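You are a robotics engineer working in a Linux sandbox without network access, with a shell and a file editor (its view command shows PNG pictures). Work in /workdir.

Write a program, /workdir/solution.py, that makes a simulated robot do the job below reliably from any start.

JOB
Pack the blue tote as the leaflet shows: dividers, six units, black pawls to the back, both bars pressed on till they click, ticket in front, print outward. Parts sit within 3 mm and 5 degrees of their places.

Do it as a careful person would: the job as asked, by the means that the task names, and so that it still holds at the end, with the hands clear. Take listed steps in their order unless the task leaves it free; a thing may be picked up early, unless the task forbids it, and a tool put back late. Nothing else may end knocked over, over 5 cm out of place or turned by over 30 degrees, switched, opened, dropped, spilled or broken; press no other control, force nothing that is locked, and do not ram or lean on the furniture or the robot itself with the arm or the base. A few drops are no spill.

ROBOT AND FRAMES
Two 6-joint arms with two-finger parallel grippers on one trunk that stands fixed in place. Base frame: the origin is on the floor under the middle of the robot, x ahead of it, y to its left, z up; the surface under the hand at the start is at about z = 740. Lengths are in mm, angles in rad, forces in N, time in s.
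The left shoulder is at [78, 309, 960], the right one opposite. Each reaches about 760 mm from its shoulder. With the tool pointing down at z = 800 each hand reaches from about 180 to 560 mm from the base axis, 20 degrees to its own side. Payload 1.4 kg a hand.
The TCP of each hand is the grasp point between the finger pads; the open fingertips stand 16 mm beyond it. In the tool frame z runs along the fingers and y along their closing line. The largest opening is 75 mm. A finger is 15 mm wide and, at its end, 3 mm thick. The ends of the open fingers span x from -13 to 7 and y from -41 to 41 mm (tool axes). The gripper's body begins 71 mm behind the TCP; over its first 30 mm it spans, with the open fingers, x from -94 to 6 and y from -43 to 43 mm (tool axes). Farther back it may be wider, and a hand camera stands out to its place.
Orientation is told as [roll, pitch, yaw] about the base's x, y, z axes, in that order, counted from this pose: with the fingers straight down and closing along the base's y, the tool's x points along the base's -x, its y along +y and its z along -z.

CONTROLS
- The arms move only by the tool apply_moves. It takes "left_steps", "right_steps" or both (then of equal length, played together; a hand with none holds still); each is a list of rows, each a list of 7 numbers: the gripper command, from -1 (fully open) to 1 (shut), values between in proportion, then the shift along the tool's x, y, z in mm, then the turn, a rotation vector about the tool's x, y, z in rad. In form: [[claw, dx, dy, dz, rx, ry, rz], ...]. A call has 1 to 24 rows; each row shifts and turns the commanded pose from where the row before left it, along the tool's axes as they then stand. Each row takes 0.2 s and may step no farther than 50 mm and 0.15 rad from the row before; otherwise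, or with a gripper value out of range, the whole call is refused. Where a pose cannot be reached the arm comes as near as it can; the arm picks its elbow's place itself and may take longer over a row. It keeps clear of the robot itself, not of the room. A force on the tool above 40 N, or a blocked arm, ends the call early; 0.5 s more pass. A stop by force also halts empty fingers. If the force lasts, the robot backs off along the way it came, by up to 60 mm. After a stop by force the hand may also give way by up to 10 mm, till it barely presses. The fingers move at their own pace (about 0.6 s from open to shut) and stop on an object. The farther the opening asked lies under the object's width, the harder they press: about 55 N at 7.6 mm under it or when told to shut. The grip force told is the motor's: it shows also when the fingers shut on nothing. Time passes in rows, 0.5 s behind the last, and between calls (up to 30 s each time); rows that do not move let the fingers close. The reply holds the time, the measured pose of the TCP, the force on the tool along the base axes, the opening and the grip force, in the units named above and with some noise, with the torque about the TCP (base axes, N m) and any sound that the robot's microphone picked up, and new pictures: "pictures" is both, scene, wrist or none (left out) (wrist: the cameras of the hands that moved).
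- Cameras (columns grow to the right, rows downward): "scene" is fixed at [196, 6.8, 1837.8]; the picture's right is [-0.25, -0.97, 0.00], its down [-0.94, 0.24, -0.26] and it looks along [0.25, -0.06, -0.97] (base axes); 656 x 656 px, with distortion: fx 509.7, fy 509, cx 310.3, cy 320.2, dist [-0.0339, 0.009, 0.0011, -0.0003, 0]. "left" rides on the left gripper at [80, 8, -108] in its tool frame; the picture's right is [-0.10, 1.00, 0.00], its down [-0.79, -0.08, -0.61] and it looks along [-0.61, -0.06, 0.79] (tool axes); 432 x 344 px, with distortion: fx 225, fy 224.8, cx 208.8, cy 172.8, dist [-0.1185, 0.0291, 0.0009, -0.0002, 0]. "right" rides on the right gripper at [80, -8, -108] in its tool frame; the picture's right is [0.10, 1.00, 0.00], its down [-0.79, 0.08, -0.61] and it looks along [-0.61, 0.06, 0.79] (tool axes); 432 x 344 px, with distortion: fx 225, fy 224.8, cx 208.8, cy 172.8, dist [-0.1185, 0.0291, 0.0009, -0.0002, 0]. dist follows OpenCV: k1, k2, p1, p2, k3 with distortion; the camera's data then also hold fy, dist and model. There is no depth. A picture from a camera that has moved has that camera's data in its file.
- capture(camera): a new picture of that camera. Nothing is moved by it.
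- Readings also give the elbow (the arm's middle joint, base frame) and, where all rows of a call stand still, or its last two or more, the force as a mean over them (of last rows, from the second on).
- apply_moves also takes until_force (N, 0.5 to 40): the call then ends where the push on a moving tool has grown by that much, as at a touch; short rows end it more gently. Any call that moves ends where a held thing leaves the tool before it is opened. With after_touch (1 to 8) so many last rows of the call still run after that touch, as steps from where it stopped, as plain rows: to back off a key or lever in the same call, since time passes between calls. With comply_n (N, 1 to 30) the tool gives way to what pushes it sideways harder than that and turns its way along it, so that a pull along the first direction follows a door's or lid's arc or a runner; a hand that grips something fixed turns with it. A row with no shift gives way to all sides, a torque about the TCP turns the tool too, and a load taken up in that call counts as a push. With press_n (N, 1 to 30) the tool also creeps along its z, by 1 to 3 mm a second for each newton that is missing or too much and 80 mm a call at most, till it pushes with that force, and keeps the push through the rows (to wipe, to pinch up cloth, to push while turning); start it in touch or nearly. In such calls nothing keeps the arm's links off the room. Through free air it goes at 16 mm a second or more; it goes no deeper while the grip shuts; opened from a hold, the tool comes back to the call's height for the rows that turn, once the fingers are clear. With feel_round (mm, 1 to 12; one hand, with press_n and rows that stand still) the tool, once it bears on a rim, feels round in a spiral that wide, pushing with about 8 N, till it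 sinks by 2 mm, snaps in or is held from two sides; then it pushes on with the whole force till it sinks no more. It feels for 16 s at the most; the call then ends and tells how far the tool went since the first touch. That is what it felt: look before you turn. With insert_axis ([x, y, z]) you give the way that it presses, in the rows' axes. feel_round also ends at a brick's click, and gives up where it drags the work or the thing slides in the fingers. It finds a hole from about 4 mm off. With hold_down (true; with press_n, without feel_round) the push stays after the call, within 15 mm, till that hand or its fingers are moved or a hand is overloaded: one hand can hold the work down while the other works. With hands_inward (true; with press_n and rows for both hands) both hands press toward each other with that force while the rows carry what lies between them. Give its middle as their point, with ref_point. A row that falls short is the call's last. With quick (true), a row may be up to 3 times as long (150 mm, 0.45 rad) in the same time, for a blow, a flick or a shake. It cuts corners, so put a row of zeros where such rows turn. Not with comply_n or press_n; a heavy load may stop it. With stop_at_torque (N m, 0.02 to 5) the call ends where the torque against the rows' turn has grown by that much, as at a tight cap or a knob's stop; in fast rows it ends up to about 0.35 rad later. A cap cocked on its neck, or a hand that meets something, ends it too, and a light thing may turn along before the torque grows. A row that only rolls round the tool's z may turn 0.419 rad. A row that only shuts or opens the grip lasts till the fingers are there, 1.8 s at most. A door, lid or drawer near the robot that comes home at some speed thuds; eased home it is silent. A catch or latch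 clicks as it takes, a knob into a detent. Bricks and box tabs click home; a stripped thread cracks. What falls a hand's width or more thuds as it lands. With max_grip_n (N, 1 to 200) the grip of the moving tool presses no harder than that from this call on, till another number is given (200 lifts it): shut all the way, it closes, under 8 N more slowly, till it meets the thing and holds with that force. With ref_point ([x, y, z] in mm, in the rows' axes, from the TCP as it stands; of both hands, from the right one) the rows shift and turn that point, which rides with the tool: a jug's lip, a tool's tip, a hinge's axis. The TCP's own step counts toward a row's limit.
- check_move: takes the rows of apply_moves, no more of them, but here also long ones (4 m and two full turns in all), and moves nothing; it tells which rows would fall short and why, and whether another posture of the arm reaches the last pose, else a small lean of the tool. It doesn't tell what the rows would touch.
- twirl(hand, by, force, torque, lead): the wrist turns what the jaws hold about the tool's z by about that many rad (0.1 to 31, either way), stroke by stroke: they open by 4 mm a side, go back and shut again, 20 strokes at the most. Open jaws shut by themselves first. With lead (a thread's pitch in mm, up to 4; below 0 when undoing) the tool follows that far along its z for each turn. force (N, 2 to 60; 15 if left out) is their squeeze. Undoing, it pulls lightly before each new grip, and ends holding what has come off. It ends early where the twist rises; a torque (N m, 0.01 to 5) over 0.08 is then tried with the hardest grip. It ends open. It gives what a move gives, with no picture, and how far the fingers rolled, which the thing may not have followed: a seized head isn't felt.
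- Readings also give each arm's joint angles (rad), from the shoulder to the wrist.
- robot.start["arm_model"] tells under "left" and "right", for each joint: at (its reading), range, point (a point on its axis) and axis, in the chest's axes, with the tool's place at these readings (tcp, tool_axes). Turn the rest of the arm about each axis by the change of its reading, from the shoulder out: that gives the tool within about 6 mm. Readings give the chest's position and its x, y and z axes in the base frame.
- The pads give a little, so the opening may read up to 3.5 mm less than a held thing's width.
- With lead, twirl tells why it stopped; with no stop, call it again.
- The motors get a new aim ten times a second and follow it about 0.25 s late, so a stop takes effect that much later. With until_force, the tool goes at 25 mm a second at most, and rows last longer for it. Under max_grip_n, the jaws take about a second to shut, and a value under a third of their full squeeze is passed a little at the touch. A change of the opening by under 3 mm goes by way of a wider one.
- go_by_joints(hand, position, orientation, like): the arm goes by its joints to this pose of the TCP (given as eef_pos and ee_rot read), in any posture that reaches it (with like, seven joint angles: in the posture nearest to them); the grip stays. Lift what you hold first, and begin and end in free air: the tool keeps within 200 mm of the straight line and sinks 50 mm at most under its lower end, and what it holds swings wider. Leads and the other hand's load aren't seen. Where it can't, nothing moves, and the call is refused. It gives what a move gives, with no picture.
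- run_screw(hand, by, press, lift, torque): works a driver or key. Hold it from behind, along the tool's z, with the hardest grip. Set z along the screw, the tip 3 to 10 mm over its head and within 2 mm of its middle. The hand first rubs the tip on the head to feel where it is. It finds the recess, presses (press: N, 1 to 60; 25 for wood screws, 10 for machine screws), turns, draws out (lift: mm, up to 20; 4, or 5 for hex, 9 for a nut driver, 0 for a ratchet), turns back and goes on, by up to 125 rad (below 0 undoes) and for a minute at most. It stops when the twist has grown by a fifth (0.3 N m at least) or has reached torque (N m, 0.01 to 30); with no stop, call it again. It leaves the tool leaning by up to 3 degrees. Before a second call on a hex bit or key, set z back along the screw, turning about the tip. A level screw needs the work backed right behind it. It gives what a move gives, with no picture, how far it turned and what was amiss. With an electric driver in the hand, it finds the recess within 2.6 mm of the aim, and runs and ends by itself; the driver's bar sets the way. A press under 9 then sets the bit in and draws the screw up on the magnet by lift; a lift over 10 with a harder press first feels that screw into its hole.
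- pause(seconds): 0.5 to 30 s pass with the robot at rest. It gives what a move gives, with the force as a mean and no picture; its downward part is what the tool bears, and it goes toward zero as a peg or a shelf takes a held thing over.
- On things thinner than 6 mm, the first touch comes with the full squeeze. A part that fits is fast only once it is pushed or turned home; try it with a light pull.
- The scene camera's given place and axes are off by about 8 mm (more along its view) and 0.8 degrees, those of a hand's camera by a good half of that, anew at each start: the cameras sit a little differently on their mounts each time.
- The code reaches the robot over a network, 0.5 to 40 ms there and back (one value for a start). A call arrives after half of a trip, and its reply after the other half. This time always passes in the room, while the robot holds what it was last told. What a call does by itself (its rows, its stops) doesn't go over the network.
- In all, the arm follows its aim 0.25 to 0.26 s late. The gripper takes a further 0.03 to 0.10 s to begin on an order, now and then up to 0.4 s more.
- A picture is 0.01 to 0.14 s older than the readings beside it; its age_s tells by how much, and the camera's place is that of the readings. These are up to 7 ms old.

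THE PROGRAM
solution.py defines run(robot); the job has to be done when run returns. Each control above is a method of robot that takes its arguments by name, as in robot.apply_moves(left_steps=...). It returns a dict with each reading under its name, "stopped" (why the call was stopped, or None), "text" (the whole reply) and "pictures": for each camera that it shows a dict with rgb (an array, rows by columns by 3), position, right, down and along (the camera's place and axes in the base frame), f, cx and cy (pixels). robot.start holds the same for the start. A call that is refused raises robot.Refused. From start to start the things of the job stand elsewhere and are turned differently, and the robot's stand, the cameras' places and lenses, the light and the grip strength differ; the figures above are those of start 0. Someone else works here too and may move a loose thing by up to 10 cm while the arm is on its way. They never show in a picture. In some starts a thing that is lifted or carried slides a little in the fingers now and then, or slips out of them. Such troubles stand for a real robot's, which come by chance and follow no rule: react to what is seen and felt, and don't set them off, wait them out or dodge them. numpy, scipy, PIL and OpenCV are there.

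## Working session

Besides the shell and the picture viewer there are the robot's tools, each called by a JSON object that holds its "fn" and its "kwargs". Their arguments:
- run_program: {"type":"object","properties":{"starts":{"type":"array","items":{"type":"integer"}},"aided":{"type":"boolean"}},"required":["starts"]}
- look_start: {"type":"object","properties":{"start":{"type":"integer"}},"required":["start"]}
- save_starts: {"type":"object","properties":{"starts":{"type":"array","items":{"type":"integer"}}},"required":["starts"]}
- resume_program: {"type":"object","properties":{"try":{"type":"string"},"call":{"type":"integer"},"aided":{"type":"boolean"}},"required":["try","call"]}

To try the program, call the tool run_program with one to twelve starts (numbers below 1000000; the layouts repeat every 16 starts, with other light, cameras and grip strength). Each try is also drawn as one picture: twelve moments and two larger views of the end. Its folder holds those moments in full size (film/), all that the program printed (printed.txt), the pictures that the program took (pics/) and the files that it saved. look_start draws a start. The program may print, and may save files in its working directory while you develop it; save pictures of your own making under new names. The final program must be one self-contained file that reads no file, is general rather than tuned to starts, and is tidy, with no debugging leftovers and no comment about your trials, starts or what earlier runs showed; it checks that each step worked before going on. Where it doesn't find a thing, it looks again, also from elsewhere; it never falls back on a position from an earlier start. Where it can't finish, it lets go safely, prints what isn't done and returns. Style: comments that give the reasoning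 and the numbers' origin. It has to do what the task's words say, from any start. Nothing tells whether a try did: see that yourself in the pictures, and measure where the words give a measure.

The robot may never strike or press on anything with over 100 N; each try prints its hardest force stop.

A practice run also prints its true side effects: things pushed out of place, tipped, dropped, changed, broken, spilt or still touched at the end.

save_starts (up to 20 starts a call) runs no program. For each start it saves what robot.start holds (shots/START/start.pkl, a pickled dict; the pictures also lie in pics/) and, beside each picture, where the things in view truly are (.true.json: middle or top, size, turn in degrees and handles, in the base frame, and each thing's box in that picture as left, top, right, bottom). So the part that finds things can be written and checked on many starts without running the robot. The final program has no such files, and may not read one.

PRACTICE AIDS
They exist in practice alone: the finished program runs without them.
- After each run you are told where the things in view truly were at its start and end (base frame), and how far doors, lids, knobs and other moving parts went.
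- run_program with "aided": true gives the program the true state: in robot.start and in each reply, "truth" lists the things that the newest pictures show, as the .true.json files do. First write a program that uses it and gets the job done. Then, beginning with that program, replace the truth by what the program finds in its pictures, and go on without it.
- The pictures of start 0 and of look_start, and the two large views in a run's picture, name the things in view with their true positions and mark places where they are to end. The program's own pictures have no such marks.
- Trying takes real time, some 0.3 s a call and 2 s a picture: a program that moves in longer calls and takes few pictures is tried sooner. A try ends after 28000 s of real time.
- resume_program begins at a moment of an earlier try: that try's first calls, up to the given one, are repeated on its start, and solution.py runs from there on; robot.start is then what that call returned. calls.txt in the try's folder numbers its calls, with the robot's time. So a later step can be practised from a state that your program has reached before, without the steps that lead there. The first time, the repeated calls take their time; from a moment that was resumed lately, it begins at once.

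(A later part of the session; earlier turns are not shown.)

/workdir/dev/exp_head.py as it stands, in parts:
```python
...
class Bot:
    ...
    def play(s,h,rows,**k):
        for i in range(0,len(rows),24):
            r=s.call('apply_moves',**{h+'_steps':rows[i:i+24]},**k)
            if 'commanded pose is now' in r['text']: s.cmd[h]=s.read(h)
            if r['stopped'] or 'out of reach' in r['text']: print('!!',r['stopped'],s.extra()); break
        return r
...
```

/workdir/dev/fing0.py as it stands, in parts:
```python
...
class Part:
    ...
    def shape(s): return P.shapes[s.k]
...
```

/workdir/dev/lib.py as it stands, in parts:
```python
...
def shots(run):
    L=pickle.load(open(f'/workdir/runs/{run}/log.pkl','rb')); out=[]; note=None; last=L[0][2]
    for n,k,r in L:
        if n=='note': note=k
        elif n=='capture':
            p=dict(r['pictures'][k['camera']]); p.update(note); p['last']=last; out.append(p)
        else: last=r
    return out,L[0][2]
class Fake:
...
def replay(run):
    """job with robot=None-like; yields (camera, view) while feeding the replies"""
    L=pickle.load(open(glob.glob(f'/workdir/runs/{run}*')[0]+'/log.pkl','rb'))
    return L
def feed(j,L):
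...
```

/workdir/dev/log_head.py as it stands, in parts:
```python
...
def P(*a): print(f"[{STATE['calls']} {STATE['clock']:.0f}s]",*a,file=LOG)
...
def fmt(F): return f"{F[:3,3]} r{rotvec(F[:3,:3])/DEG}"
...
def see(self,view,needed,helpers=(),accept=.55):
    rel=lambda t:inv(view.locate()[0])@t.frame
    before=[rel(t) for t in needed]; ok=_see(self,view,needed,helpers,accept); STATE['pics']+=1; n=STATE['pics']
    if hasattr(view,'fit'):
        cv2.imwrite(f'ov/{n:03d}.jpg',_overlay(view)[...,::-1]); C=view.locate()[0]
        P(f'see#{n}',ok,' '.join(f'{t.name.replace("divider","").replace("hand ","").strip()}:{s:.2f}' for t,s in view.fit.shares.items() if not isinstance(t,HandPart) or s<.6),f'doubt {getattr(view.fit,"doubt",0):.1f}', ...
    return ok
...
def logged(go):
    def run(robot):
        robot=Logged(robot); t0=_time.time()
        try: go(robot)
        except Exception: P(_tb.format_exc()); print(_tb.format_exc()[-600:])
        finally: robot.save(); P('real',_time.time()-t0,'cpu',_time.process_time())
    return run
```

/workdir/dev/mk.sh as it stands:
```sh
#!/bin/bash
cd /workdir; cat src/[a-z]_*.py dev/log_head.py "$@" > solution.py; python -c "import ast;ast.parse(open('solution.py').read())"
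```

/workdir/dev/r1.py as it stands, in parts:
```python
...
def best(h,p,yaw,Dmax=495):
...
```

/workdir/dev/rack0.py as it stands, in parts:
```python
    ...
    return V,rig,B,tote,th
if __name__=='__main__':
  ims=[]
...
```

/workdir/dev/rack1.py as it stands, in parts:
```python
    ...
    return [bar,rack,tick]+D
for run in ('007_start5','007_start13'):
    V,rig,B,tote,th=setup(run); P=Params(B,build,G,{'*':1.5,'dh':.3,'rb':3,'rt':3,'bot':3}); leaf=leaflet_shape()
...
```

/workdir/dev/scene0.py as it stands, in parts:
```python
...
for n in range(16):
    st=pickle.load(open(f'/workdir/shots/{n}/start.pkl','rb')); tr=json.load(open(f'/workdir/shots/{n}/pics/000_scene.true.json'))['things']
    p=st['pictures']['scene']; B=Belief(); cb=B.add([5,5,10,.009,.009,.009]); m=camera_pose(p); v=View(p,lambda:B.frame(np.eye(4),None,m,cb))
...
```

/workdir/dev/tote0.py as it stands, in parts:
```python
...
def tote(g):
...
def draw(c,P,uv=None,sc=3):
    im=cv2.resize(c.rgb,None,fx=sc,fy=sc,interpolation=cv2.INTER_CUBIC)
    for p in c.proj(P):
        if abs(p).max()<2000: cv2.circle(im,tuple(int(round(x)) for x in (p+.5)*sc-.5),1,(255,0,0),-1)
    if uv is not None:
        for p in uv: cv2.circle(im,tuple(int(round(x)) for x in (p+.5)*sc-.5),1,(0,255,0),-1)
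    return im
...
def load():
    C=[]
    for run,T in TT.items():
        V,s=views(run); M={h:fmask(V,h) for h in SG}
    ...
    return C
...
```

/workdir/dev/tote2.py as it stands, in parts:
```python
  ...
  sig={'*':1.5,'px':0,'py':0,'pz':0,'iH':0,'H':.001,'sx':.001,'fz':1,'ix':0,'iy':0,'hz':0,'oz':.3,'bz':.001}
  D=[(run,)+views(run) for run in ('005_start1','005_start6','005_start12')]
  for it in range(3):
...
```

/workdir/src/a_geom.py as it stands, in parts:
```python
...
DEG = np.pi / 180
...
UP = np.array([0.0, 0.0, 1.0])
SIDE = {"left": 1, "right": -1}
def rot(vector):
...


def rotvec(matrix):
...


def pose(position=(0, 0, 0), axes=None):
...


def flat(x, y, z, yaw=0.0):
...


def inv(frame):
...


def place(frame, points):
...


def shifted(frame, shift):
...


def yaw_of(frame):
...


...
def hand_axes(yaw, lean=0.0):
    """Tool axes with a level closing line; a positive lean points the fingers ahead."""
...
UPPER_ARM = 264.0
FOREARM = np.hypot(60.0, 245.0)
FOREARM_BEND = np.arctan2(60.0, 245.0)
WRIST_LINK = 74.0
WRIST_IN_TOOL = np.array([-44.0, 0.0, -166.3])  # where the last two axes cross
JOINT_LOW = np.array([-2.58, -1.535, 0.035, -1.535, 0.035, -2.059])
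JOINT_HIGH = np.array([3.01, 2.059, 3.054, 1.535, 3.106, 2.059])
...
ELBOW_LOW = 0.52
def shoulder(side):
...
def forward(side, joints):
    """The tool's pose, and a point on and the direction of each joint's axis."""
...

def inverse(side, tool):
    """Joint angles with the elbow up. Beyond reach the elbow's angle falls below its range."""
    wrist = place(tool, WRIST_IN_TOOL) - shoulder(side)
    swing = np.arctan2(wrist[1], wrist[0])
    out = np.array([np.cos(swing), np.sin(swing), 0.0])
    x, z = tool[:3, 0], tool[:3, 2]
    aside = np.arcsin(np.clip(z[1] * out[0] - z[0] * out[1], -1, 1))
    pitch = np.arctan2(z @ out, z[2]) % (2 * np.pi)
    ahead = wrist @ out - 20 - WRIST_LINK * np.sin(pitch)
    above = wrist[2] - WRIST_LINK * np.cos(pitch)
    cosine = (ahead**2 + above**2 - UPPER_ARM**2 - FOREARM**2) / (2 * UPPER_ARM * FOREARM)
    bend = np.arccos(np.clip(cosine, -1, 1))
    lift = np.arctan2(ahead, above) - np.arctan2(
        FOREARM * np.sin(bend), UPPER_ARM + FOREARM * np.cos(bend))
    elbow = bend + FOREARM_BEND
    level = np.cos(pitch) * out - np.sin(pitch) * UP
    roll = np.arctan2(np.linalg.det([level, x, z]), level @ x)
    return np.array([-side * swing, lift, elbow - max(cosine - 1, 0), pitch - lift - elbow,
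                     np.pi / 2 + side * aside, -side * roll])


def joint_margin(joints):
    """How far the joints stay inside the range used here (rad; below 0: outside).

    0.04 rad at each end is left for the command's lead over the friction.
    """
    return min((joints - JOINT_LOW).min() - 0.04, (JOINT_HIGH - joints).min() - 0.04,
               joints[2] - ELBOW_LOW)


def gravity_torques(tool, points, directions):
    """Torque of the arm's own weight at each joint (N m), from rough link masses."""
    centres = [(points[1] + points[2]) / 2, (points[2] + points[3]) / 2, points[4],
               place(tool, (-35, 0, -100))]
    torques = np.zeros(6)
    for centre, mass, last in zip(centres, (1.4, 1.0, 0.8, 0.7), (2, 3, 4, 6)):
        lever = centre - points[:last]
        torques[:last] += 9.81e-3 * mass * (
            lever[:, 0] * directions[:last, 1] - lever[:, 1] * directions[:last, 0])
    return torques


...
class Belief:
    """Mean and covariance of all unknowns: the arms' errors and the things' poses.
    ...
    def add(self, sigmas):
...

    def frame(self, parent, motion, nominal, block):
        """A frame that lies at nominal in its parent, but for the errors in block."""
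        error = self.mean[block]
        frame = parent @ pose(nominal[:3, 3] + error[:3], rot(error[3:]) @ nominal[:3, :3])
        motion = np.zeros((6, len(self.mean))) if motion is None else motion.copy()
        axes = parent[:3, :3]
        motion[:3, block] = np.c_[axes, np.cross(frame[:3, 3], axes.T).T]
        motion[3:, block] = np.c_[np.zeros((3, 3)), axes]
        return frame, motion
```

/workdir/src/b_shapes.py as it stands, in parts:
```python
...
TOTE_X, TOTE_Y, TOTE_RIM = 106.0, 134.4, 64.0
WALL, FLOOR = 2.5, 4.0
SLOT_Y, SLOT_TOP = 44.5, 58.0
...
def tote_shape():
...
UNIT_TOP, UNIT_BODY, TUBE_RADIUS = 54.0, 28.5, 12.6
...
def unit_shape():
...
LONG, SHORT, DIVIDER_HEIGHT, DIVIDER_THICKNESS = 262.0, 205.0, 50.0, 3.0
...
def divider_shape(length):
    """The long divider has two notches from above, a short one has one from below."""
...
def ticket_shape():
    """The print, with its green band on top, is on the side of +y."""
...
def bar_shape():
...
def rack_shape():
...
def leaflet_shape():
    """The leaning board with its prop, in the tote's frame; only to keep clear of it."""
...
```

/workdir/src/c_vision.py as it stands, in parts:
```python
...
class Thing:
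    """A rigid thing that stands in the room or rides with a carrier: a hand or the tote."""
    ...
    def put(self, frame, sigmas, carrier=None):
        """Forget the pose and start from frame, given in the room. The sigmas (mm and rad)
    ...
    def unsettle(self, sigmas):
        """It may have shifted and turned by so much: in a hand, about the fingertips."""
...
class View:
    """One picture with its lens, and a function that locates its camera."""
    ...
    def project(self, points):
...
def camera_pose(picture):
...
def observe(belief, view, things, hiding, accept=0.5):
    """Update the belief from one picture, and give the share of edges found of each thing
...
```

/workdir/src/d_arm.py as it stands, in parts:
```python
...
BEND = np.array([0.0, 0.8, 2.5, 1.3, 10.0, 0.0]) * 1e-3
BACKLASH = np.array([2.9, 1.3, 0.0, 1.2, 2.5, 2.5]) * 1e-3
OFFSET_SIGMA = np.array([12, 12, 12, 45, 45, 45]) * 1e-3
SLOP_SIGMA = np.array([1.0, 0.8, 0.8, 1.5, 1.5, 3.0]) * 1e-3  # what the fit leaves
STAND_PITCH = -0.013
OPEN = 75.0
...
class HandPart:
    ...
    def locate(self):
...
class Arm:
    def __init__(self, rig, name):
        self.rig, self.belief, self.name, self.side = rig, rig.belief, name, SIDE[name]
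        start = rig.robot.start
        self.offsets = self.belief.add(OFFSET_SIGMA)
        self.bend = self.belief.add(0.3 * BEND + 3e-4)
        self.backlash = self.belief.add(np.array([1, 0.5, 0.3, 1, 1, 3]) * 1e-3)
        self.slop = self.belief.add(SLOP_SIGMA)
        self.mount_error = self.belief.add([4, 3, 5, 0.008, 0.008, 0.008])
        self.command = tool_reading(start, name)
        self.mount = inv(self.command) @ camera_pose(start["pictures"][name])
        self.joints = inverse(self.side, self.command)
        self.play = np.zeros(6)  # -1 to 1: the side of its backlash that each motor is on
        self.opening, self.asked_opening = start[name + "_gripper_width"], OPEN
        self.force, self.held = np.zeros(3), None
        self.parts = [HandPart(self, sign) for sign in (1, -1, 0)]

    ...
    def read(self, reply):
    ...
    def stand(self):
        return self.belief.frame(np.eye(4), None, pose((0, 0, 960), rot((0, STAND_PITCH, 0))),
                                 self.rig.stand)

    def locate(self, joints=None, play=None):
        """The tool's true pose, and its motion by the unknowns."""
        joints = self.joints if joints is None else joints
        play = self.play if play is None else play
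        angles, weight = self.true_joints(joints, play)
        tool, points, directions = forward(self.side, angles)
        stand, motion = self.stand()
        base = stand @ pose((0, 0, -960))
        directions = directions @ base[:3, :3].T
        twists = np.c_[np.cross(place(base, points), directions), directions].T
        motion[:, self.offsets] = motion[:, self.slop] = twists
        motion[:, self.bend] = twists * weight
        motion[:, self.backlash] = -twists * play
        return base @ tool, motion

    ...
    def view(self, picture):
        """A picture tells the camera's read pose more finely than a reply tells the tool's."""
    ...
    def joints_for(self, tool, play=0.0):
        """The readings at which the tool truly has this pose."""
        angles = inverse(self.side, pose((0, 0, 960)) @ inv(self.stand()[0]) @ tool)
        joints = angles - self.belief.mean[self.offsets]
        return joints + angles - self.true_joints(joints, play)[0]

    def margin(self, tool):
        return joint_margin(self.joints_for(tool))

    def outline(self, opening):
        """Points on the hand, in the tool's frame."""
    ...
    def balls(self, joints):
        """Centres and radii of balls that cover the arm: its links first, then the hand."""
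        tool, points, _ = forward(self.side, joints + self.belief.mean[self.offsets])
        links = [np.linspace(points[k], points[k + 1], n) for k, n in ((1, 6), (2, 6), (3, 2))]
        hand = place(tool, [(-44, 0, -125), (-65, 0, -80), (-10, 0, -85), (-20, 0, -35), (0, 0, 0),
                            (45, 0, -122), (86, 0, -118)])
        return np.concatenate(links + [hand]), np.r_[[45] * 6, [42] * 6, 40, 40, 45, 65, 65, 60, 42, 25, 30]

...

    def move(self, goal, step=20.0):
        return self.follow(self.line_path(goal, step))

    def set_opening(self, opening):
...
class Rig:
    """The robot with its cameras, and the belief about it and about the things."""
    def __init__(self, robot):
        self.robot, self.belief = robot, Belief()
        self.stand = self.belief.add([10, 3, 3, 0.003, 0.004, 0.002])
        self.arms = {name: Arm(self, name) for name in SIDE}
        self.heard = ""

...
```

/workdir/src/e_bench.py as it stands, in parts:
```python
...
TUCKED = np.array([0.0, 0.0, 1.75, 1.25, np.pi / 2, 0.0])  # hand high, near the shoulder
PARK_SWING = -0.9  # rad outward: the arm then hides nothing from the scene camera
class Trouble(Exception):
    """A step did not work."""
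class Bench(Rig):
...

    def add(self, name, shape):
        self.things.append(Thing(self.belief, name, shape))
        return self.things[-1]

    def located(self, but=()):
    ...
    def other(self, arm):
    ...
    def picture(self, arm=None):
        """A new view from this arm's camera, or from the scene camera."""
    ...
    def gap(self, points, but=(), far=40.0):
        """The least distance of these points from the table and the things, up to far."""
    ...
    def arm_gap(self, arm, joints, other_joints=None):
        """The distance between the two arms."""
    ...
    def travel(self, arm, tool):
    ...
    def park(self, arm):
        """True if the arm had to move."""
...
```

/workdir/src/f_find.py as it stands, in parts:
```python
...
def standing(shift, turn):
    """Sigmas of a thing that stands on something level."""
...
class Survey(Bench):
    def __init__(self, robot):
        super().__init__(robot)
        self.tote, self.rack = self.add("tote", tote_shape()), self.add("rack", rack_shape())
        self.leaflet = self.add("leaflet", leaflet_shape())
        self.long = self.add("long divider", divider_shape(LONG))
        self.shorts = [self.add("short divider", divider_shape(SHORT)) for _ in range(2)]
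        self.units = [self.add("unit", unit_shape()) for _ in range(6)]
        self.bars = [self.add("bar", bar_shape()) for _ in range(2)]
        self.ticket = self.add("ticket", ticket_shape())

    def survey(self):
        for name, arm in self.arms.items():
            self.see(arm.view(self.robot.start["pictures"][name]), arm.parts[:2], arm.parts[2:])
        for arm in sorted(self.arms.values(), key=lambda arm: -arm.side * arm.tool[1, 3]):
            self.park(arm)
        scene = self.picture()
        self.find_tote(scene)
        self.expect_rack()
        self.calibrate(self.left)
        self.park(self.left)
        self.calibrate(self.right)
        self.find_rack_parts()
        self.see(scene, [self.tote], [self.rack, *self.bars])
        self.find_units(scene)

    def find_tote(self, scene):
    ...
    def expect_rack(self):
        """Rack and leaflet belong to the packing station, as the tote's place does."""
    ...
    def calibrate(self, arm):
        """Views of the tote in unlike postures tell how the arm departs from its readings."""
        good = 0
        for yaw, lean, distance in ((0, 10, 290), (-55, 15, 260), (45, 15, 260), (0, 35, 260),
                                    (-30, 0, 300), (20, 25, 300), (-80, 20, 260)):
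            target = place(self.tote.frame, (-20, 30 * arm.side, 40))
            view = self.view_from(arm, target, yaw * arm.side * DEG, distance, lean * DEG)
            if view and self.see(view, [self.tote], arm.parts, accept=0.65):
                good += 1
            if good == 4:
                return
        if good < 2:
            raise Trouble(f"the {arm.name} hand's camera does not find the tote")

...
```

View /workdir/v/a.png

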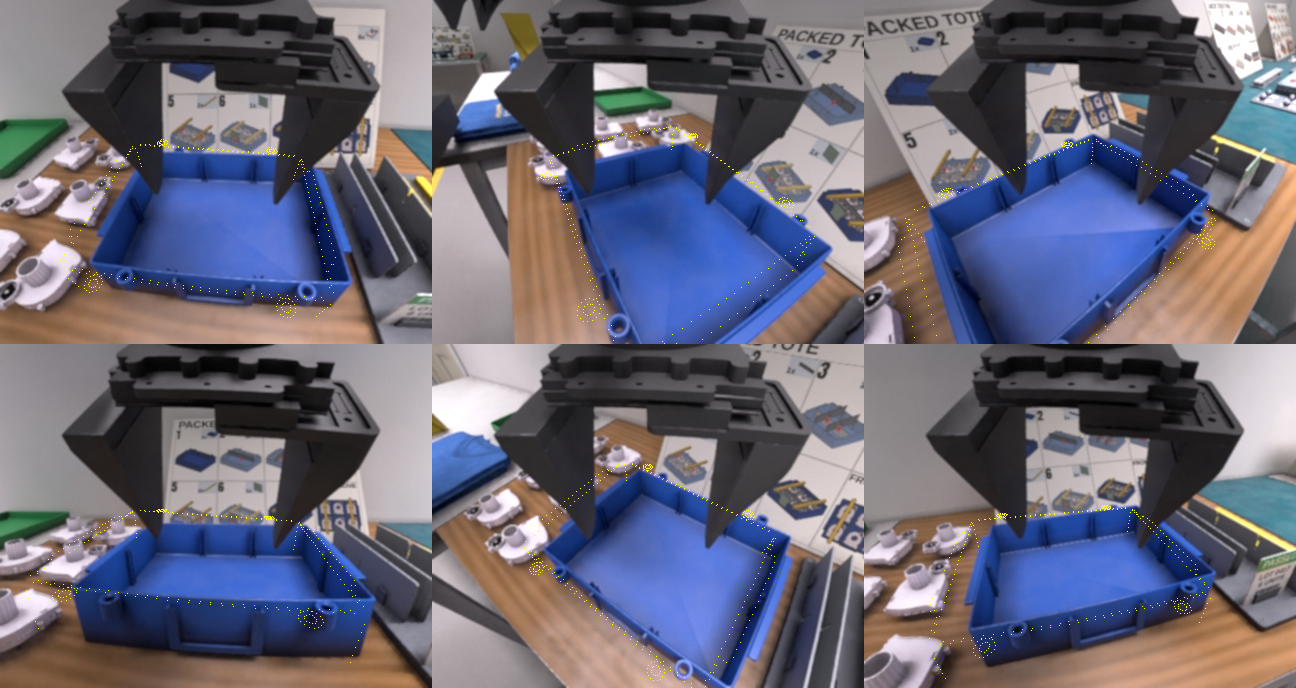

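```bash
cd /workdir/dev; cat > t.py <<'E'
from lib import *
L=replay('008_start2'); TS=tote_shape()
j=Survey(Fake(L[0][2])); rng=np.random.default_rng(0); out=[]
print({c:{k:v for k,v in p.items() if k in('f','fy','cx','cy','dist')} for c,p in L[0][2]['pictures'].items()})
for n,k,r in L[1:]:
    if n=='capture' and k['camera']!='scene':
        p=r['pictures'][k['camera']]; m=camera_pose(p); best=None
        for it in range(6):
            B=Belief(); t=Thing(B,'t',TS); t.put(flat(452,-35,740),np.zeros(6)); cb=B.add([15,15,15,.05,.05,.05]); B.mean[cb]=rng.normal(size=6)*[8,8,8,.03,.03,.03]
            v=View(p,lambda:B.frame(np.eye(4),None,m,cb)); a=j.arms[k['camera']]
            hid=lambda:[(x.shape,v.locate()[0]@inv(a.mount)@pose((0,x.sign*37.5,0))) for x in a.parts]
            s=observe(B,v,[t],hid,.3).get(t,0)
            if best is None or s>best[0]: best=(s,B.mean[cb].copy())
            if s>.72: break
        print(k['camera'],round(best[0],2),best[1]*[1,1,1,1e3,1e3,1e3],inverse(a.side,m@inv(a.mount)))
E
python t.py
```

```text
{'scene': {'f': 887.8, 'cx': 310.3, 'cy': 320.2, 'fy': 886.5, 'dist': array([-0.03,  0.01,  0.  , -0.  ,  0.  ])}, 'right': {'f': 225.0, 'cx': 208.8, 'cy': 172.8, 'fy': 224.8, 'dist': array([-0.12,  0.03,  0.  , -0.  ,  0.  ])}, 'left': {'f': 225.0, 'cx': 208.8, 'cy': 172.8, 'fy': 224.8, 'dist': array([-0.12,  0.03,  0.  , -0.  ,  0.  ])}}
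left 0.8 [10.16 14.22  3.72 98.53 47.6  -9.41] [0.75 0.71 1.04 1.24 1.68 0.75]
left 0.75 [ 12.27  11.11   7.45  82.55  63.37 -13.22] [ 0.65  0.57  1.4   0.92  1.48 -0.29]
left 0.78 [  7.66  16.57  -7.12 108.77  51.41 -13.92] [0.82 0.84 0.87 1.33 1.79 1.62]
left 0.87 [ 11.79  20.06  -3.75 115.43  34.91   0.09] [0.99 0.35 1.86 0.47 2.03 0.92]
left 0.8 [10.76 13.11  6.64 93.5  50.87 -9.26] [0.74 0.5  1.31 1.05 1.57 0.23]
left 0.84 [ 11.58  16.85  -3.   124.67  35.95  -4.75] [0.99 0.55 1.31 1.07 1.96 1.33]
left 0.8 [ 11.47  11.47   3.    69.92  75.42 -10.67] [ 0.58  0.46  1.56  0.79  1.28 -0.77]
right 0.73 [ -9.08  -0.33  -1.49  44.3  -50.61  -5.71] [0.68 0.44 1.47 1.08 1.67 0.67]
right 0.74 [ -4.22   0.84  -0.52  41.32 -49.57  -0.24] [ 0.55  0.35  1.71  0.82  1.46 -0.39]
right 0.73 [-12.21   1.95   1.65  39.09 -50.79  -7.44] [0.73 0.64 1.26 1.21 1.82 1.51]
right 0.74 [-10.2    1.61   1.15  46.92 -41.57  -0.18] [0.88 0.18 2.11 0.42 2.02 0.8 ]
right 0.76 [ -8.46   1.38  -4.01  43.11 -52.43  -6.81] [0.61 0.65 1.09 1.39 1.56 0.09]
right 0.82 [-12.47   3.28   0.33  44.88 -41.24  -3.06] [0.91 0.37 1.63 0.98 1.98 1.22]
right 0.85 [ -2.67   2.16   3.29  34.6  -48.48  -0.07] [ 0.44  0.36  1.72  0.84  1.28 -0.93]
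```

```bash
cd /workdir/dev; cat > free.py <<'E'
from lib import *
import sys
TS=tote_shape(); rng=np.random.default_rng(0)
TOTES=[(552,-85),(452,15),(452,-35),(552,-35),(502,15),(452,65),(502,-35),(552,15),(502,65),(552,-35),(552,65),(552,15),(452,15),(402,115),(552,-85),(502,65)]
def free(run,limit=14):
    L=replay(run); n0=int(run.split('start')[1]); T=flat(*TOTES[n0%16],740); st=L[0][2]; out={'left':[],'right':[]}
    j=Rig(Fake(st)); last={}
    for h,a in j.arms.items(): observe(j.belief,a.view(st['pictures'][h]),a.parts,lambda:[])
    for n,k,r in L[1:]:
        if n=='note': continue
        if n!='capture':
            for a in j.arms.values(): a.read(r)
        elif k['camera']!='scene' and len(out[k['camera']])<limit:
            h=k['camera']; p=r['pictures'][h]; m=camera_pose(p); best=None; a=j.arms[h]; a.view(p)
            uv=View(p,lambda:(m,None)).project(place(T,[[0,0,50]]))[0]
            if not(60<uv[0]<370 and 40<uv[1]<260 and place(inv(m),place(T,[0,0,50]))[2]>100) or a.opening<60: continue
            for it in range(5):
                B=Belief(); t=Thing(B,'t',TS); t.put(T,np.zeros(6)); cb=B.add([10,10,10,.05,.05,.04]); B.mean[cb]=last.get(h,0)+rng.normal(size=6)*[4,4,4,.02,.02,.02]*(it>0)
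                v=View(p,lambda:B.frame(np.eye(4),None,m,cb))
                hid=lambda:[(x.shape,v.locate()[0]@inv(a.mount)@pose((0,x.sign*37.5,0))) for x in a.parts]
                s=observe(B,v,[t],hid,.3).get(t,0)
                if best is None or s>best[0]: best=(s,B.mean[cb].copy(),v.locate()[0],B.cov[cb,cb].copy())
                if s>.72: break
            if best[0]>.7:
                last[h]=best[1]; mount=j.belief.frame(np.eye(4),None,a.mount,a.mount_error)[0]
                out[h].append(dict(q=a.joints.copy(),play=a.play.copy(),cam=best[2],mount=mount,cov=best[3],err=best[1]))
    return out
if __name__=='__main__':
    R={r:free(r) for r in ('005_start1','005_start6','005_start12','007_start5','007_start13','008_start2','008_start10')}
    pickle.dump(R,open('free.pkl','wb'))
E
python free.py; cat > t.py <<'E'
from lib import *
from scipy.optimize import least_squares
R=pickle.load(open('free.pkl','rb'))
for run,o in R.items():
  for h,V in o.items():
    if len(V)<3: continue
    s=SIDE[h]
    def res(x,w=1):
        r=[]
        for v in V:
            wt=gravity_torques(*forward(s,v['q'])); C=forward(s,v['q']+x[:6]+BEND*wt-BACKLASH*v['play'])[0]@v['mount']
            d=np.r_[v['cam'][:3,3]-C[:3,3]-x[6:9],rotvec(v['cam'][:3,:3]@C[:3,:3].T)]
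            r.append(d/[1,1,1,.004,.004,.004])
        return np.r_[np.concatenate(r),x[6:9]/w]
    f=least_squares(res,np.zeros(9),args=(.01,)); g=least_squares(res,np.zeros(9),args=(30,))
    tcp=np.mean([(v['cam']@inv(v['mount']))[:3,3]-forward(s,v['q'])[0][:3,3] for v in V],0)
    print(run,h[0],len(V),(f.x[:6]*1e3).round(),np.sqrt(np.mean(f.fun**2)).round(1),'|',(g.x[:6]*1e3).round(),g.x[6:].round(),np.sqrt(np.mean(g.fun**2)).round(1),'tcp',tcp.round())
E
python t.py
```

```text
005_start1 l 14 [  5.  15. -40.  33.  34. -31.] 1.7 | [ -1.  -9. -13.  31.  33. -37.] [ 3. -6. -2.] 1.5 tcp [ 2.  4. -2.]
005_start1 r 14 [  9. -49.  46. -60.  -5.  10.] 1.6 | [  1. -11. -14. -40.  -7.   3.] [-9. -4. -0.] 1.2 tcp [-3.  4.  2.]
005_start6 l 14 [  4. -37.  29. -38.  -3.  24.] 1.2 | [ -1. -10.  -1. -36.  -4.  20.] [-7.  2.  2.] 0.9 tcp [-3. -2.  2.]
005_start6 r 14 [ 22. -52.  54. -74.  23.  27.] 1.8 | [ -1. -12. -15. -48.  18.   5.] [-14.   3.  -1.] 1.1 tcp [-3.  7.  3.]
005_start12 l 14 [ -7. -13.  -7.  -7. -23. -65.] 1.6 | [ -8. -14.  -0. -12. -24. -66.] [ 0. -1.  1.] 1.6 tcp [1. 1. 0.]
005_start12 r 14 [-21.  43. -84.  81.  15.  -1.] 2.4 | [ -1. -28.  10.  62.  17.  18.] [18.  5. -5.] 1.6 tcp [  5. -11.  -2.]
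007_start5 l 4 [-14.  -4. -13.  11. -27. -20.] 2.6 | [  3. -22. -23.  37. -24.  -2.] [ 5.  6. -9.] 2.3 tcp [-0.  4.  0.]
007_start5 r 6 [ 10. -16.  -4.  -5.  34.  79.] 2.6 | [  9.   3.  -7. -24.  33.  78.] [-4. -2.  7.] 2.4 tcp [-2. -1.  2.]
007_start13 l 5 [   5.  -87.   78. -101.  -21.   33.] 2.5 | [ -9. -38.   1. -72. -25.  17.] [-17.   1.  -5.] 1.5 tcp [-3. -4.  5.]
007_start13 r 5 [ 16.  -6. -14. -10.  28. -23.] 1.4 | [  5.  -4. -29.   2.  26. -35.] [-4.  3. -3.] 1.2 tcp [1. 2. 0.]
008_start2 l 7 [ -28.   65. -105.  124.   22.  -40.] 2.2 | [  9.   5. -23. 109.  28.  -4.] [22.  1. -3.] 1.0 tcp [ 6. 19. -8.]
008_start2 r 7 [ 24. -56.  53. -75.   4.  22.] 1.7 | [ -1.  -7. -10. -65.  -1.  -2.] [-16.  -1.   2.] 0.8 tcp [-5.  8.  3.]
008_start10 l 4 [-14.  -2. -20.  17. -23.  -9.] 0.6 | [-10.  -8. -15.  17. -22.  -5.] [ 2.  1. -1.] 0.6 tcp [-1.  4. -1.]
008_start10 r 3 [ -3. -27.  13. -21. -12.  -8.] 0.9 | [ -2. -16.  -8. -11. -11.  -7.] [-1. -1. -1.] 0.8 tcp [-0.  0.  2.]
```

```bash
cd /workdir/dev; cat > t.py <<'E'
from lib import *
from scipy.optimize import least_squares
R=pickle.load(open('free.pkl','rb')); X=[]
for pitch in (0,-.007,-.013,None):
 tot=[]; X=[]
 for run,o in R.items():
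  for h,V in o.items():
    if len(V)<7: continue
    s=SIDE[h]
    def res(x):
        r=[]; Bs=pose(shoulder(s)+x[6:9],rot((0,x[9] if pitch is None else pitch,0)))@pose(-shoulder(s))
        for v in V:
            wt=gravity_torques(*forward(s,v['q'])); C=Bs@forward(s,v['q']+x[:6]+BEND*wt-BACKLASH*v['play'])[0]@v['mount']
            C=C@pose(x[10:13],rot(x[13:16]))
            d=np.r_[v['cam'][:3,3]-C[:3,3],rotvec(v['cam'][:3,:3]@C[:3,:3].T)]
            r.append(np.linalg.solve(np.linalg.cholesky(v['cov']+np.diag([.5]*3+[.002]*3)**2),d))
        return np.r_[np.concatenate(r),x[6:9]/30,x[9]/.03,x[10:13]/.7,x[13:16]/.004]
    g=least_squares(res,np.zeros(16)); tot.append(np.sum(g.fun**2)); X.append(np.r_[g.x[:6]*1e3,g.x[6:9],g.x[9]*1e3,s])
 print(pitch,np.round(tot),np.sum(tot).round())
 if pitch in (0,None): print(np.array(X).round())
E
python t.py
```

```text
0 [112.  65.  30.  74.  80.  65.  25.  29.] 481.0
[[  7. -15.  -7.  35.  35. -30.   7.  -5.  -4.  -0.   1.]
 [ -6. -12. -15. -35.  -7.  -1. -10.  -1.  -1.   0.  -1.]
 [ -1. -12.  -5. -25.  -3.  20.  -6.   2.   0.   0.   1.]
 [ -1.  -4. -17. -48.  20.   6. -14.   3.   2.  -0.  -1.]
 [ -7. -14.   1. -11. -22. -65.   0.  -1.   1.  -0.   1.]
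 [ -1. -16.  -1.  60.  18.  16.  16.   2.  -4.   0.  -1.]
 [  1.  -6. -15. 113.  25. -10.  22.  -2.  -6.   0.   1.]
 [-20.  -8.  -9. -62.  -6. -21. -21.   6.   1.   0.  -1.]]
-0.007 [103.  54.  27.  60.  75.  58.  22.  21.] 421.0
-0.013 [99. 50. 29. 54. 73. 58. 23. 15.] 402.0
None [98. 50. 27. 53. 74. 58. 22. 10.] 392.0
[[  8.  -0.  -5.  34.  26. -28.   8.  -4.  -4. -19.   1.]
 [ -3.  -0. -16. -35. -15.   2. -10.  -2.  -1. -14.  -1.]
 [  0.  -7.  -4. -26.  -7.  22.  -5.   2.   0.  -7.   1.]
 [ -0.  11. -18. -49.  12.   9. -14.   2.   1. -17.  -1.]
 [ -6.  -4.   1. -11. -28. -64.   1.  -1.   1. -12.   1.]
 [  0.  -8.  -2.  61.  12.  18.  16.   1.  -4. -10.  -1.]
 [  5.   2. -18. 113.  20.  -6.  23.  -0.  -5.  -8.   1.]
 [ -7.  21. -16. -63. -18.  -3. -18.  -1.   2. -26.  -1.]]
```

```bash
cd /workdir; python - <<'E'
s=open('src/d_arm.py').read()
s=s.replace("OFFSET_SIGMA = np.array([12, 12, 12, 45, 45, 45]) * 1e-3","OFFSET_SIGMA = np.array([10, 10, 10, 60, 35, 45]) * 1e-3  # the task: mostly 2 to 6 degrees")
s=s.replace('''        self.bend = self.belief.add(0.3''','''        self.stand_error = self.belief.add([2.5, 3.5, 2.5, 0.002, 0.004, 0.002])
        # The task has the fingertips off by only some millimetres, so the shoulder's
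        # place makes up for most of what the wrist's offset does on its 230 mm lever.
        self.belief.tie(self.stand_error, self.offsets.start + 3, [230, 0, -45, 0, 0, 0])
        self.bend = self.belief.add(0.3''')
s=s.replace('''        return self.belief.frame(np.eye(4), None, pose((0, 0, 960), rot((0, STAND_PITCH, 0))),
                                 self.rig.stand)''','''        nominal = pose(shoulder(self.side), rot((0, STAND_PITCH, 0)))
        stand, motion = self.belief.frame(np.eye(4), None, nominal, self.stand_error)
        return stand @ pose(-shoulder(self.side)), motion''')
s=s.replace('''        stand, motion = self.stand()
        base = stand @ pose((0, 0, -960))
''','''        base, motion = self.stand()
''')
s=s.replace("pose((0, 0, 960)) @ inv(self.stand()[0]) @ tool","inv(self.stand()[0]) @ tool")
s=s.replace("        self.stand = self.belief.add([10, 3, 3, 0.003, 0.004, 0.002])\n","")
s=s.replace('''        tool, points, _ = forward(self.side, joints + self.belief.mean[self.offsets])
''','''        tool, points, _ = forward(self.side, joints + self.belief.mean[self.offsets])
        tool, points = self.stand()[0] @ tool, place(self.stand()[0], points)
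''')
open('src/d_arm.py','w').write(s)
s=open('src/a_geom.py').read()
s=s.replace('''    def frame(self, parent, motion''','''    def tie(self, block, index, gains):
        """Let a block follow another unknown, besides its own spread."""
        self.cov[block] += np.outer(gains, self.cov[index])
        self.cov[:, block] += np.outer(self.cov[:, index], gains)

    def frame(self, parent, motion''')
open('src/a_geom.py','w').write(s)
s=open('src/f_find.py').read()
s=s.replace('''            if view and self.see(view, [self.tote], arm.parts, accept=0.65):
                good += 1
''','''            if view and self.see(view, [self.tote], accept=0.65):
                self.see(view, arm.parts)
                good += 1
''')
s=s.replace("arm.parts[:2], arm.parts[2:])","arm.parts)")
open('src/f_find.py','w').write(s)
E
cd dev; cat > t.py <<'E'
from lib import *
for run in ('008_start2','008_start10'):
  L=replay(run); j=Survey(Fake(L[0][2])); B=j.belief
  for name, arm in j.arms.items(): j.see(arm.view(j.robot.start["pictures"][name]), arm.parts)
  for c,v in feed(j,L):
    if c=='scene': j.find_tote(v); j.expect_rack(); print(j.tote.frame[:3,3]); continue
    ok=j.see(v,[j.tote],[],.65); print(c[0],ok,round(v.fit.shares[j.tote],2),round(v.fit.draw@v.fit.draw,1),end='; '); j.see(v,j.arms[c].parts)
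  print()
  for a in j.arms.values(): print(B.mean[a.offsets]*1e3,B.mean[a.mount_error]*[1,1,1,1e3,1e3,1e3],B.mean[a.stand_error]*[1,1,1,1e3,1e3,1e3])
  print(j.tote.frame[:3,3])
E
python t.py
```

```text
[459.57 -33.17 740.  ]
l True 0.8 3.5; l True 0.73 2.3; l True 0.79 1.9; l True 0.78 3.0; l True 0.78 0.7; l True 0.83 0.8; l True 0.73 0.6; r True 0.78 2.4; r True 0.74 1.3; r True 0.73 4.4; r True 0.77 1.9; r True 0.75 2.5; r True 0.85 0.5; r True 0.79 1.3; 
[  4.43  -0.55  -6.64 109.41  23.18  -6.98] [-0.65  2.83 -2.55 -4.82 -7.44  5.26] [24.82 -0.76 -5.22 -0.42  1.93 -0.18]
[ -5.61   4.02  -4.5  -66.72 -14.26  -1.26] [ 0.71 -4.64 -1.75 -2.7  -4.57  4.23] [-14.67   1.37   2.55  -0.47  -3.59  -0.23]
[453.72 -33.39 740.01]
[542.77  65.37 740.  ]
l True 0.77 1.6; l True 0.76 5.3; l True 0.85 5.1; l True 0.85 1.7; r True 0.77 1.0; r True 0.82 2.3; r True 0.68 0.4; r True 0.66 0.7; r True 0.85 1.0; r True 0.71 3.1; r True 0.71 0.3; 
[ -6.13  -1.32  -7.18  21.11 -28.5    0.94] [ 3.62  1.21 -7.46 -0.77 -9.98  4.96] [ 3.93  1.49 -0.92  0.02 -0.56  0.25]
[ -5.58  -1.13  -4.54 -15.79 -20.76  -4.33] [-1.68 -3.44  6.16  1.43 -1.07 -6.66] [-3.58 -1.36  0.52 -0.29 -3.4  -0.22]
[551.24  64.26 740.01]
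```

```bash
cd /workdir; python - <<'E'
s=open('src/a_geom.py').read()
old=s[s.index('def inverse(side, tool):'):s.index('def gravity_torques')]
new='''def inverse(side, tool):
    """Joint angles with the elbow up, for one pose or an array of them. Beyond reach the
    elbow's angle falls below its range."""
    wrist = tool[..., :3, :3] @ WRIST_IN_TOOL + tool[..., :3, 3] - shoulder(side)
    swing = np.arctan2(wrist[..., 1], wrist[..., 0])
    out = np.stack([np.cos(swing), np.sin(swing), 0 * swing], -1)
    x, z = tool[..., :3, 0], tool[..., :3, 2]
    aside = np.arcsin(np.clip(z[..., 1] * out[..., 0] - z[..., 0] * out[..., 1], -1, 1))
    pitch = np.arctan2((z * out).sum(-1), z[..., 2]) % (2 * np.pi)
    ahead = (wrist * out).sum(-1) - 20 - WRIST_LINK * np.sin(pitch)
    above = wrist[..., 2] - WRIST_LINK * np.cos(pitch)
    cosine = (ahead**2 + above**2 - UPPER_ARM**2 - FOREARM**2) / (2 * UPPER_ARM * FOREARM)
    bend = np.arccos(np.clip(cosine, -1, 1))
    lift = np.arctan2(ahead, above) - np.arctan2(
        FOREARM * np.sin(bend), UPPER_ARM + FOREARM * np.cos(bend))
    elbow = bend + FOREARM_BEND
    level = np.cos(pitch)[..., None] * out - np.sin(pitch)[..., None] * UP
    roll = np.arctan2((np.cross(level, x) * z).sum(-1), (level * x).sum(-1))
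    return np.stack([-side * swing, lift, elbow - np.maximum(cosine - 1, 0), pitch - lift - elbow,
                     np.pi / 2 + side * aside, -side * roll], -1)


def joint_margin(joints):
    """How far the joints stay inside the range used here (rad; below 0: outside).

    0.04 rad at each end is left for the command's lead over the friction.
    """
    inside = np.minimum(joints - JOINT_LOW, JOINT_HIGH - joints).min(-1) - 0.04
    return np.minimum(inside, joints[..., 2] - ELBOW_LOW)


'''
s=s.replace(old,new)
open('src/a_geom.py','w').write(s)
s=open('src/d_arm.py').read()
s=s.replace('''    def margin(self, tool):
        return joint_margin(self.joints_for(tool))
''','''    def margin(self, tools):
        return joint_margin(inverse(self.side, inv(self.stand()[0]) @ tools) - self.belief.mean[self.offsets])
''')
s=s.replace('''    def move(self, goal, step=20.0):''','''    def tool_for(self, frame):
        """The tool's pose that brings what it holds to frame."""
        return frame @ inv(self.held.frame) @ self.tool

    def move(self, goal, step=20.0):''')
open('src/d_arm.py','w').write(s)
s=open('src/e_bench.py').read()
s=s.replace('''    def add(self, name, shape):
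        self.things.append(Thing(self.belief, name, shape))
        return self.things[-1]
''','''    def add(self, kind, *arguments):
        self.things.append(kind(self.belief, *arguments))
        return self.things[-1]
''')
open('src/e_bench.py','w').write(s)
s=open('src/f_find.py').read()
old=s[s.index('        self.tote, self.rack = '):s.index('    def survey(')]
new='''        self.tote, self.rack = self.add(Thing, "tote", tote_shape()), self.add(Thing, "rack", rack_shape())
        self.leaflet = self.add(Thing, "leaflet", leaflet_shape())
        self.long = self.add(Strip, "long divider", divider_shape(LONG), 22.0)
        self.shorts = [self.add(Strip, "short divider", divider_shape(SHORT), 22.0) for _ in range(2)]
        self.units = [self.add(Unit) for _ in range(6)]
        self.bars = [self.add(Strip, "bar", bar_shape(), 9.0) for _ in range(2)]
        self.ticket = self.add(Strip, "ticket", ticket_shape(), 20.0)

'''
s=s.replace(old,new)
open('src/f_find.py','w').write(s)
E
cat > src/e_parts.py <<'E'


# ----------------------------------------------------------------------------
# The parts, and the ways to grip them
# ----------------------------------------------------------------------------

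LEANS = np.arange(-30, 61, 5) * DEG
TIP = np.array([0.0, 0.0, 16.5])  # the middle of the fingertips' ends, 13 mm wide


def grip_at(x, y, lowest, yaw, lean):
    """A tool pose with the fingertips' ends at x, y, their lower corner at this height."""
    axes = hand_axes(yaw, lean)
    return pose((x, y, lowest + 6.5 * abs(np.sin(lean))) - axes @ TIP, axes)


class Part(Thing):
    """grips are tool poses in the part's frame, each with its cost. width is what the
    fingers close on, opening what they come down with."""

    def set_grips(self, rated, width, opening):
        self.costs, self.grips = (np.array(column) for column in zip(*rated))
        self.width, self.opening = width, opening

    def take(self, arm):
        """From now on it rides in this hand, squared up and centred by the fingers."""
        held = inv(arm.tool) @ self.frame
        held = pose(TIP, rot(self.squaring(held[:3, :3]))) @ pose(-TIP) @ held
        held[1, 3] = 0.0
        self.put(arm.tool @ held, [0.7, 0.25, 0.7, 0.006, 0.008, 0.006], arm)
        arm.held = self


class Strip(Part):
    """A divider, bar or ticket: pinched across, with the fingers depth mm below its top."""

    def __init__(self, belief, name, shape, depth):
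        super().__init__(belief, name, shape)
        end, half, top = shape.high
        rated = [((x / 55) ** 2 + (lean / 0.6) ** 2, grip_at(x, 0, top - depth, yaw, lean))
                 for x in np.arange(-110, 111, 10.0) for yaw in (0, np.pi) for lean in LEANS
                 if abs(x - depth * np.tan(lean) * np.cos(yaw) / 2) < end - 18]
        self.set_grips(rated, 2 * half, 2 * half + 12)

    def squaring(self, axes):
        return np.cross(axes[:, 1], (0, np.sign(axes[1, 1]), 0))


class Unit(Part):
    """Gripped by its tube from any side; low on it, unless the pawl's cup is in the way."""

    def __init__(self, belief):
        super().__init__(belief, "unit", unit_shape())
        rated = []
        for lowest, yaw, lean in itertools.product((33.0, 39.5), np.arange(0, 360, 10) * DEG, LEANS):
            beyond = 2 + 9 * np.sin(lean)  # so that the tube's axis crosses the pads
            rated.append(((lowest - 33) / 13 + (lean / 0.6) ** 2,
                          grip_at(beyond * -np.cos(yaw) * -1, beyond * np.sin(yaw), lowest, yaw, lean)))
        self.set_grips(rated, 2 * TUBE_RADIUS, 2 * TUBE_RADIUS + 16)

    def squaring(self, axes):
        return np.cross(axes[:, 2], axes[:, 2] * (1, 0, 1))
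E
python - <<'E'
s=open('/workdir/src/e_parts.py').read()
s=s.replace("beyond = 2 + 9 * np.sin(lean)","beyond = 9 * np.sin(lean) - 2").replace("beyond * -np.cos(yaw) * -1","beyond * np.cos(yaw)")
open('/workdir/src/e_parts.py','w').write(s)
E
cat > src/g_hands.py <<'E'


# ----------------------------------------------------------------------------
# Picking parts up and setting them down
# ----------------------------------------------------------------------------

RISE = 78.0  # mm: lifts a part from the tote's floor, or from the rack, clear of everything


def raised(frame, height):
    return shifted(frame, height * UP)


class Hands(Survey):
    def rate(self, arm, part, frames):
        """Each grip's cost if it has to serve at all these frames; infinite out of reach."""
        margin = np.min([arm.margin(raised(frame, height) @ part.grips)
                         for frame in frames for height in (0, RISE)], axis=0)
        return np.where(margin > 0.03, part.costs + 0.12 / (abs(margin) + 0.05), np.inf)

    def fits(self, arm, part, frame, grip):
        """Whether the hand can come down to this grip. The fingers are better known than
        the camera, so they may pass closer."""
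        points = place(grip, arm.outline(part.opening))
        fingers = np.arange(len(points)) < len(points) - len(arm.parts[2].shape.outline)
        own = part.shape.distance(points)
        return own[fingers].min() > 2.5 and own[~fingers].min() > 7 and all(
            self.gap(place(raised(frame, height), points[mine]), [part], needed + 1) > needed
            for height in (0, 15, 30, 55) for mine, needed in ((fingers, 2.5), (~fingers, 8)))

    def best_grip(self, arm, part, frames):
        costs = self.rate(arm, part, frames)
        for k in np.argsort(costs)[:np.isfinite(costs).sum()]:
            if all(self.fits(arm, part, frame, part.grips[k]) for frame in frames):
                return costs[k], part.grips[k]
        return np.inf, None

    def neighbours(self, part):
        """What else pins a camera down near this part."""
        return [thing for thing in (self.tote, self.rack) if thing is not part]

    def confirm(self, arm, part):
        """Look whether a part that stands free is still where it was."""
        part.unsettle(standing(1.0, 0.01))
        return self.see(self.picture(arm), [part], self.neighbours(part))

    def pick(self, arm, part, grip):
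        arm.set_opening(OPEN)
        self.travel(arm, raised(part.frame @ grip, RISE - 15))
        if not self.confirm(arm, part):
            raise Trouble(f"the {part.name} is not where it was")
        arm.set_opening(part.opening)
        arm.move(raised(part.frame @ grip, 30))
        if not self.confirm(arm, part):
            raise Trouble(f"the {part.name} is not where it was")
        arm.move(part.frame @ grip, 8)
        arm.set_opening(0)
        part.take(arm)
        arm.move(raised(arm.tool, RISE), 12)

    def watch(self, arm, tool, target, yaw):
        """Have the other hand's camera look at target from the side, clear of this tool pose."""
        watcher, joints = self.other(arm), arm.joints_for(tool)
        for distance in (300, 340, 380, 420):
            vantage = self.vantage(watcher, target, yaw, distance, 30 * DEG)
            if vantage is not None and self.arm_gap(watcher, watcher.joints_for(vantage), joints) > 45:
                self.travel(watcher, vantage)
                return watcher
        return None

    def look_at_load(self, arm, watcher):
        seen = [self.see(self.picture(camera), [arm.held], [self.tote]) for camera in (watcher, arm) if camera]
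        return any(seen)

    def insert(self, arm, part, goal, entry, watch_yaw=None):
        """goal is in the tote's frame; entry is how far above it the part first touches."""
        target = lambda height: arm.tool_for(raised(self.tote.frame @ goal, height))
        watcher = None
        if watch_yaw is not None:
            watcher = self.watch(arm, target(entry), place(self.tote.frame @ goal, (0, 0, entry)), watch_yaw)
        self.travel(arm, target(max(entry + 18, 40)))
        part.unsettle([1.5, 0.1, 1.5, 0.002, 0.02, 0.002])
        self.look_at_load(arm, watcher)
        arm.move(target(entry + 3), 8)
        self.look_at_load(arm, watcher)
        arm.move(target(entry - 14), 4)
        if entry > 20:
            arm.move(target(-2), 8)
        self.look_at_load(arm, watcher)

    def release(self, arm, carrier):
        part, arm.held = arm.held, None
        frame = part.frame
        arm.set_opening(part.opening)
        part.put(frame, [1, 1, 1, 0.01, 0.01, 0.01], carrier)
        arm.move(raised(arm.tool, 60), 15)
        arm.set_opening(OPEN)
        self.see(self.picture(arm), [part], [self.tote])
E
cat > dev/e7.py <<'E'
def truth(j,part):
    tr=STATE['truth']; T=[t for t in tr if 'tote' in t['name']]; c=[x for x in tr if part.name in x['name']]
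    mid=place(part.frame,(part.shape.low+part.shape.high)/2)
    if c:
        c=min(c,key=lambda x:np.linalg.norm(x['centre']-mid)); P('TRUTH',part.name,c['centre'],c['yaw'],c['tilt'],'tote',T and (T[0]['centre'],T[0]['yaw']),'| est',fmt(inv(j.tote.frame)@part.frame))
def go(robot):
    j=Hands(robot); j.survey(); arm=j.right
    j.shorts.sort(key=lambda s:s.frame[1,3])
    for part,goal,wy in ((j.long,flat(0,0,FLOOR,np.pi/2),-40),(j.shorts[0],flat(0,SLOT_Y,FLOOR),-75),(j.shorts[1],flat(0,-SLOT_Y,FLOOR),-75)):
        opts=[(*j.best_grip(arm,part,[part.frame,j.tote.frame@g]),g) for g in (goal,goal@flat(0,0,0,np.pi))]
        cost,grip,goal=min(opts,key=lambda o:o[0]); P('PLAN',part.name,cost,grip[:3,3],grip[:3,2],yaw_of(goal))
        j.pick(arm,part,grip); P('width',arm.opening)
        j.insert(arm,part,goal,TOTE_RIM-FLOOR,wy*DEG); truth(j,part)
        j.release(arm,j.tote); truth(j,part)
    j.park(j.right); j.park(j.left)
run=logged(go)
E
dev/mk.sh dev/e7.py; cd dev; cat > t.py <<'E'
from lib import *
from free import TOTES
import json
def setup(n,cls=None):
    st=pickle.load(open(f'/workdir/shots/{n}/start.pkl','rb')); tr=json.load(open(f'/workdir/shots/{n}/pics/000_scene.true.json'))['things']
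    j=(cls or Hands)(Fake(st)); j.tote.put(flat(*TOTES[n],740),np.zeros(6)); j.expect_rack()
    for a in j.arms.values(): a.joints=np.r_[PARK_SWING,TUCKED[1:]]
    for s,t in zip(j.shorts,[t for t in tr if t['name']=='short divider']): s.put(flat(*t['centre'][:2],752,t['yaw']*DEG),np.zeros(6))
    for s,t in zip(j.units,[t for t in tr if 'unit' in t['name']]): s.put(flat(*t['centre'][:2],740,(t['yaw']+180)*DEG)@pose((3.4,0,0)),np.zeros(6))
    return j
if __name__=='__main__':
  for n in (0,1,2,4,5,7,8,10,13):
    j=setup(n); arm=j.right; t0=time.time(); out=[]
    for part,goal in ((j.long,flat(0,0,FLOOR,np.pi/2)),(j.shorts[0],flat(0,SLOT_Y,FLOOR)),(j.shorts[1],flat(0,-SLOT_Y,FLOOR)),(j.bars[0],flat(0,89,64)),(j.bars[1],flat(0,-89,64)),(j.ticket,flat(-108,0,19,np.pi/2))):
        if part.nominal is None: continue
        opts=[(*j.best_grip(arm,part,[part.frame,j.tote.frame@g]),g) for g in (goal,goal@flat(0,0,0,np.pi))[:1 if part is j.ticket else 2]]
        cost,grip,goal=min(opts,key=lambda o:o[0]); 
        out.append(f"{part.name[:4]} {cost:.1f}"+(f" x{place(grip,TIP)[0]:.0f} l{np.arcsin(-grip[2,0])/DEG:.0f}" if grip is not None else '')); part.put(j.tote.frame@goal,np.zeros(6))
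    print(n,TOTES[n],' | '.join(out),round(time.time()-t0,1))
E
cp t.py plan0.py; python t.py
```

```text
0 (552, -85) long 1.4 x-10 l30 | shor 0.9 x-20 l25 | shor 0.6 x-20 l15 | bar 1.3 x-20 l30 | bar 0.5 x-10 l15 | tick 0.4 x0 l10 0.2
1 (452, 15) long 0.5 x0 l15 | shor 0.7 x-20 l20 | shor 0.5 x-20 l15 | bar 1.4 x-20 l30 | bar 0.4 x0 l10 | tick 0.4 x0 l10 0.4
2 (452, -35) long 0.4 x0 l10 | shor 0.6 x-20 l15 | shor 0.5 x20 l10 | bar 0.8 x-20 l20 | bar 0.3 x0 l10 | tick 0.3 x0 l5 0.5
4 (502, 15) long 1.0 x-20 l25 | shor 1.2 x-20 l30 | shor 0.6 x-20 l15 | bar 1.9 x-20 l40 | bar 0.5 x0 l15 | tick 0.5 x0 l10 0.3
5 (452, 65) long 0.8 x-20 l20 | shor 1.2 x-20 l30 | shor 0.6 x-20 l15 | bar 2.3 x-20 l45 | bar 0.5 x0 l15 | tick 0.5 x0 l15 0.2
7 (552, 15) long 2.3 x-10 l45 | shor 1.7 x-10 l40 | shor 0.9 x-20 l25 | bar 2.6 x-20 l50 | bar 0.8 x-10 l25 | tick 0.7 x0 l20 0.2
8 (502, 65) long 1.5 x-10 l35 | shor 1.8 x-20 l40 | shor 0.8 x-20 l20 | bar 3.0 x-30 l50 | bar 0.7 x-10 l20 | tick 0.6 x-10 l15 0.2
10 (552, 65) long inf | shor 2.5 x-30 l45 | shor 1.3 x-20 l30 | bar 3.9 x-50 l55 | bar 1.1 x-10 l30 | tick 0.9 x-10 l25 0.4
13 (402, 115) long 0.8 x-10 l20 | shor 1.6 x-20 l35 | shor 0.6 x-20 l15 | bar 3.4 x-20 l55 | bar 0.5 x0 l15 | tick 0.5 x0 l15 0.3
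```

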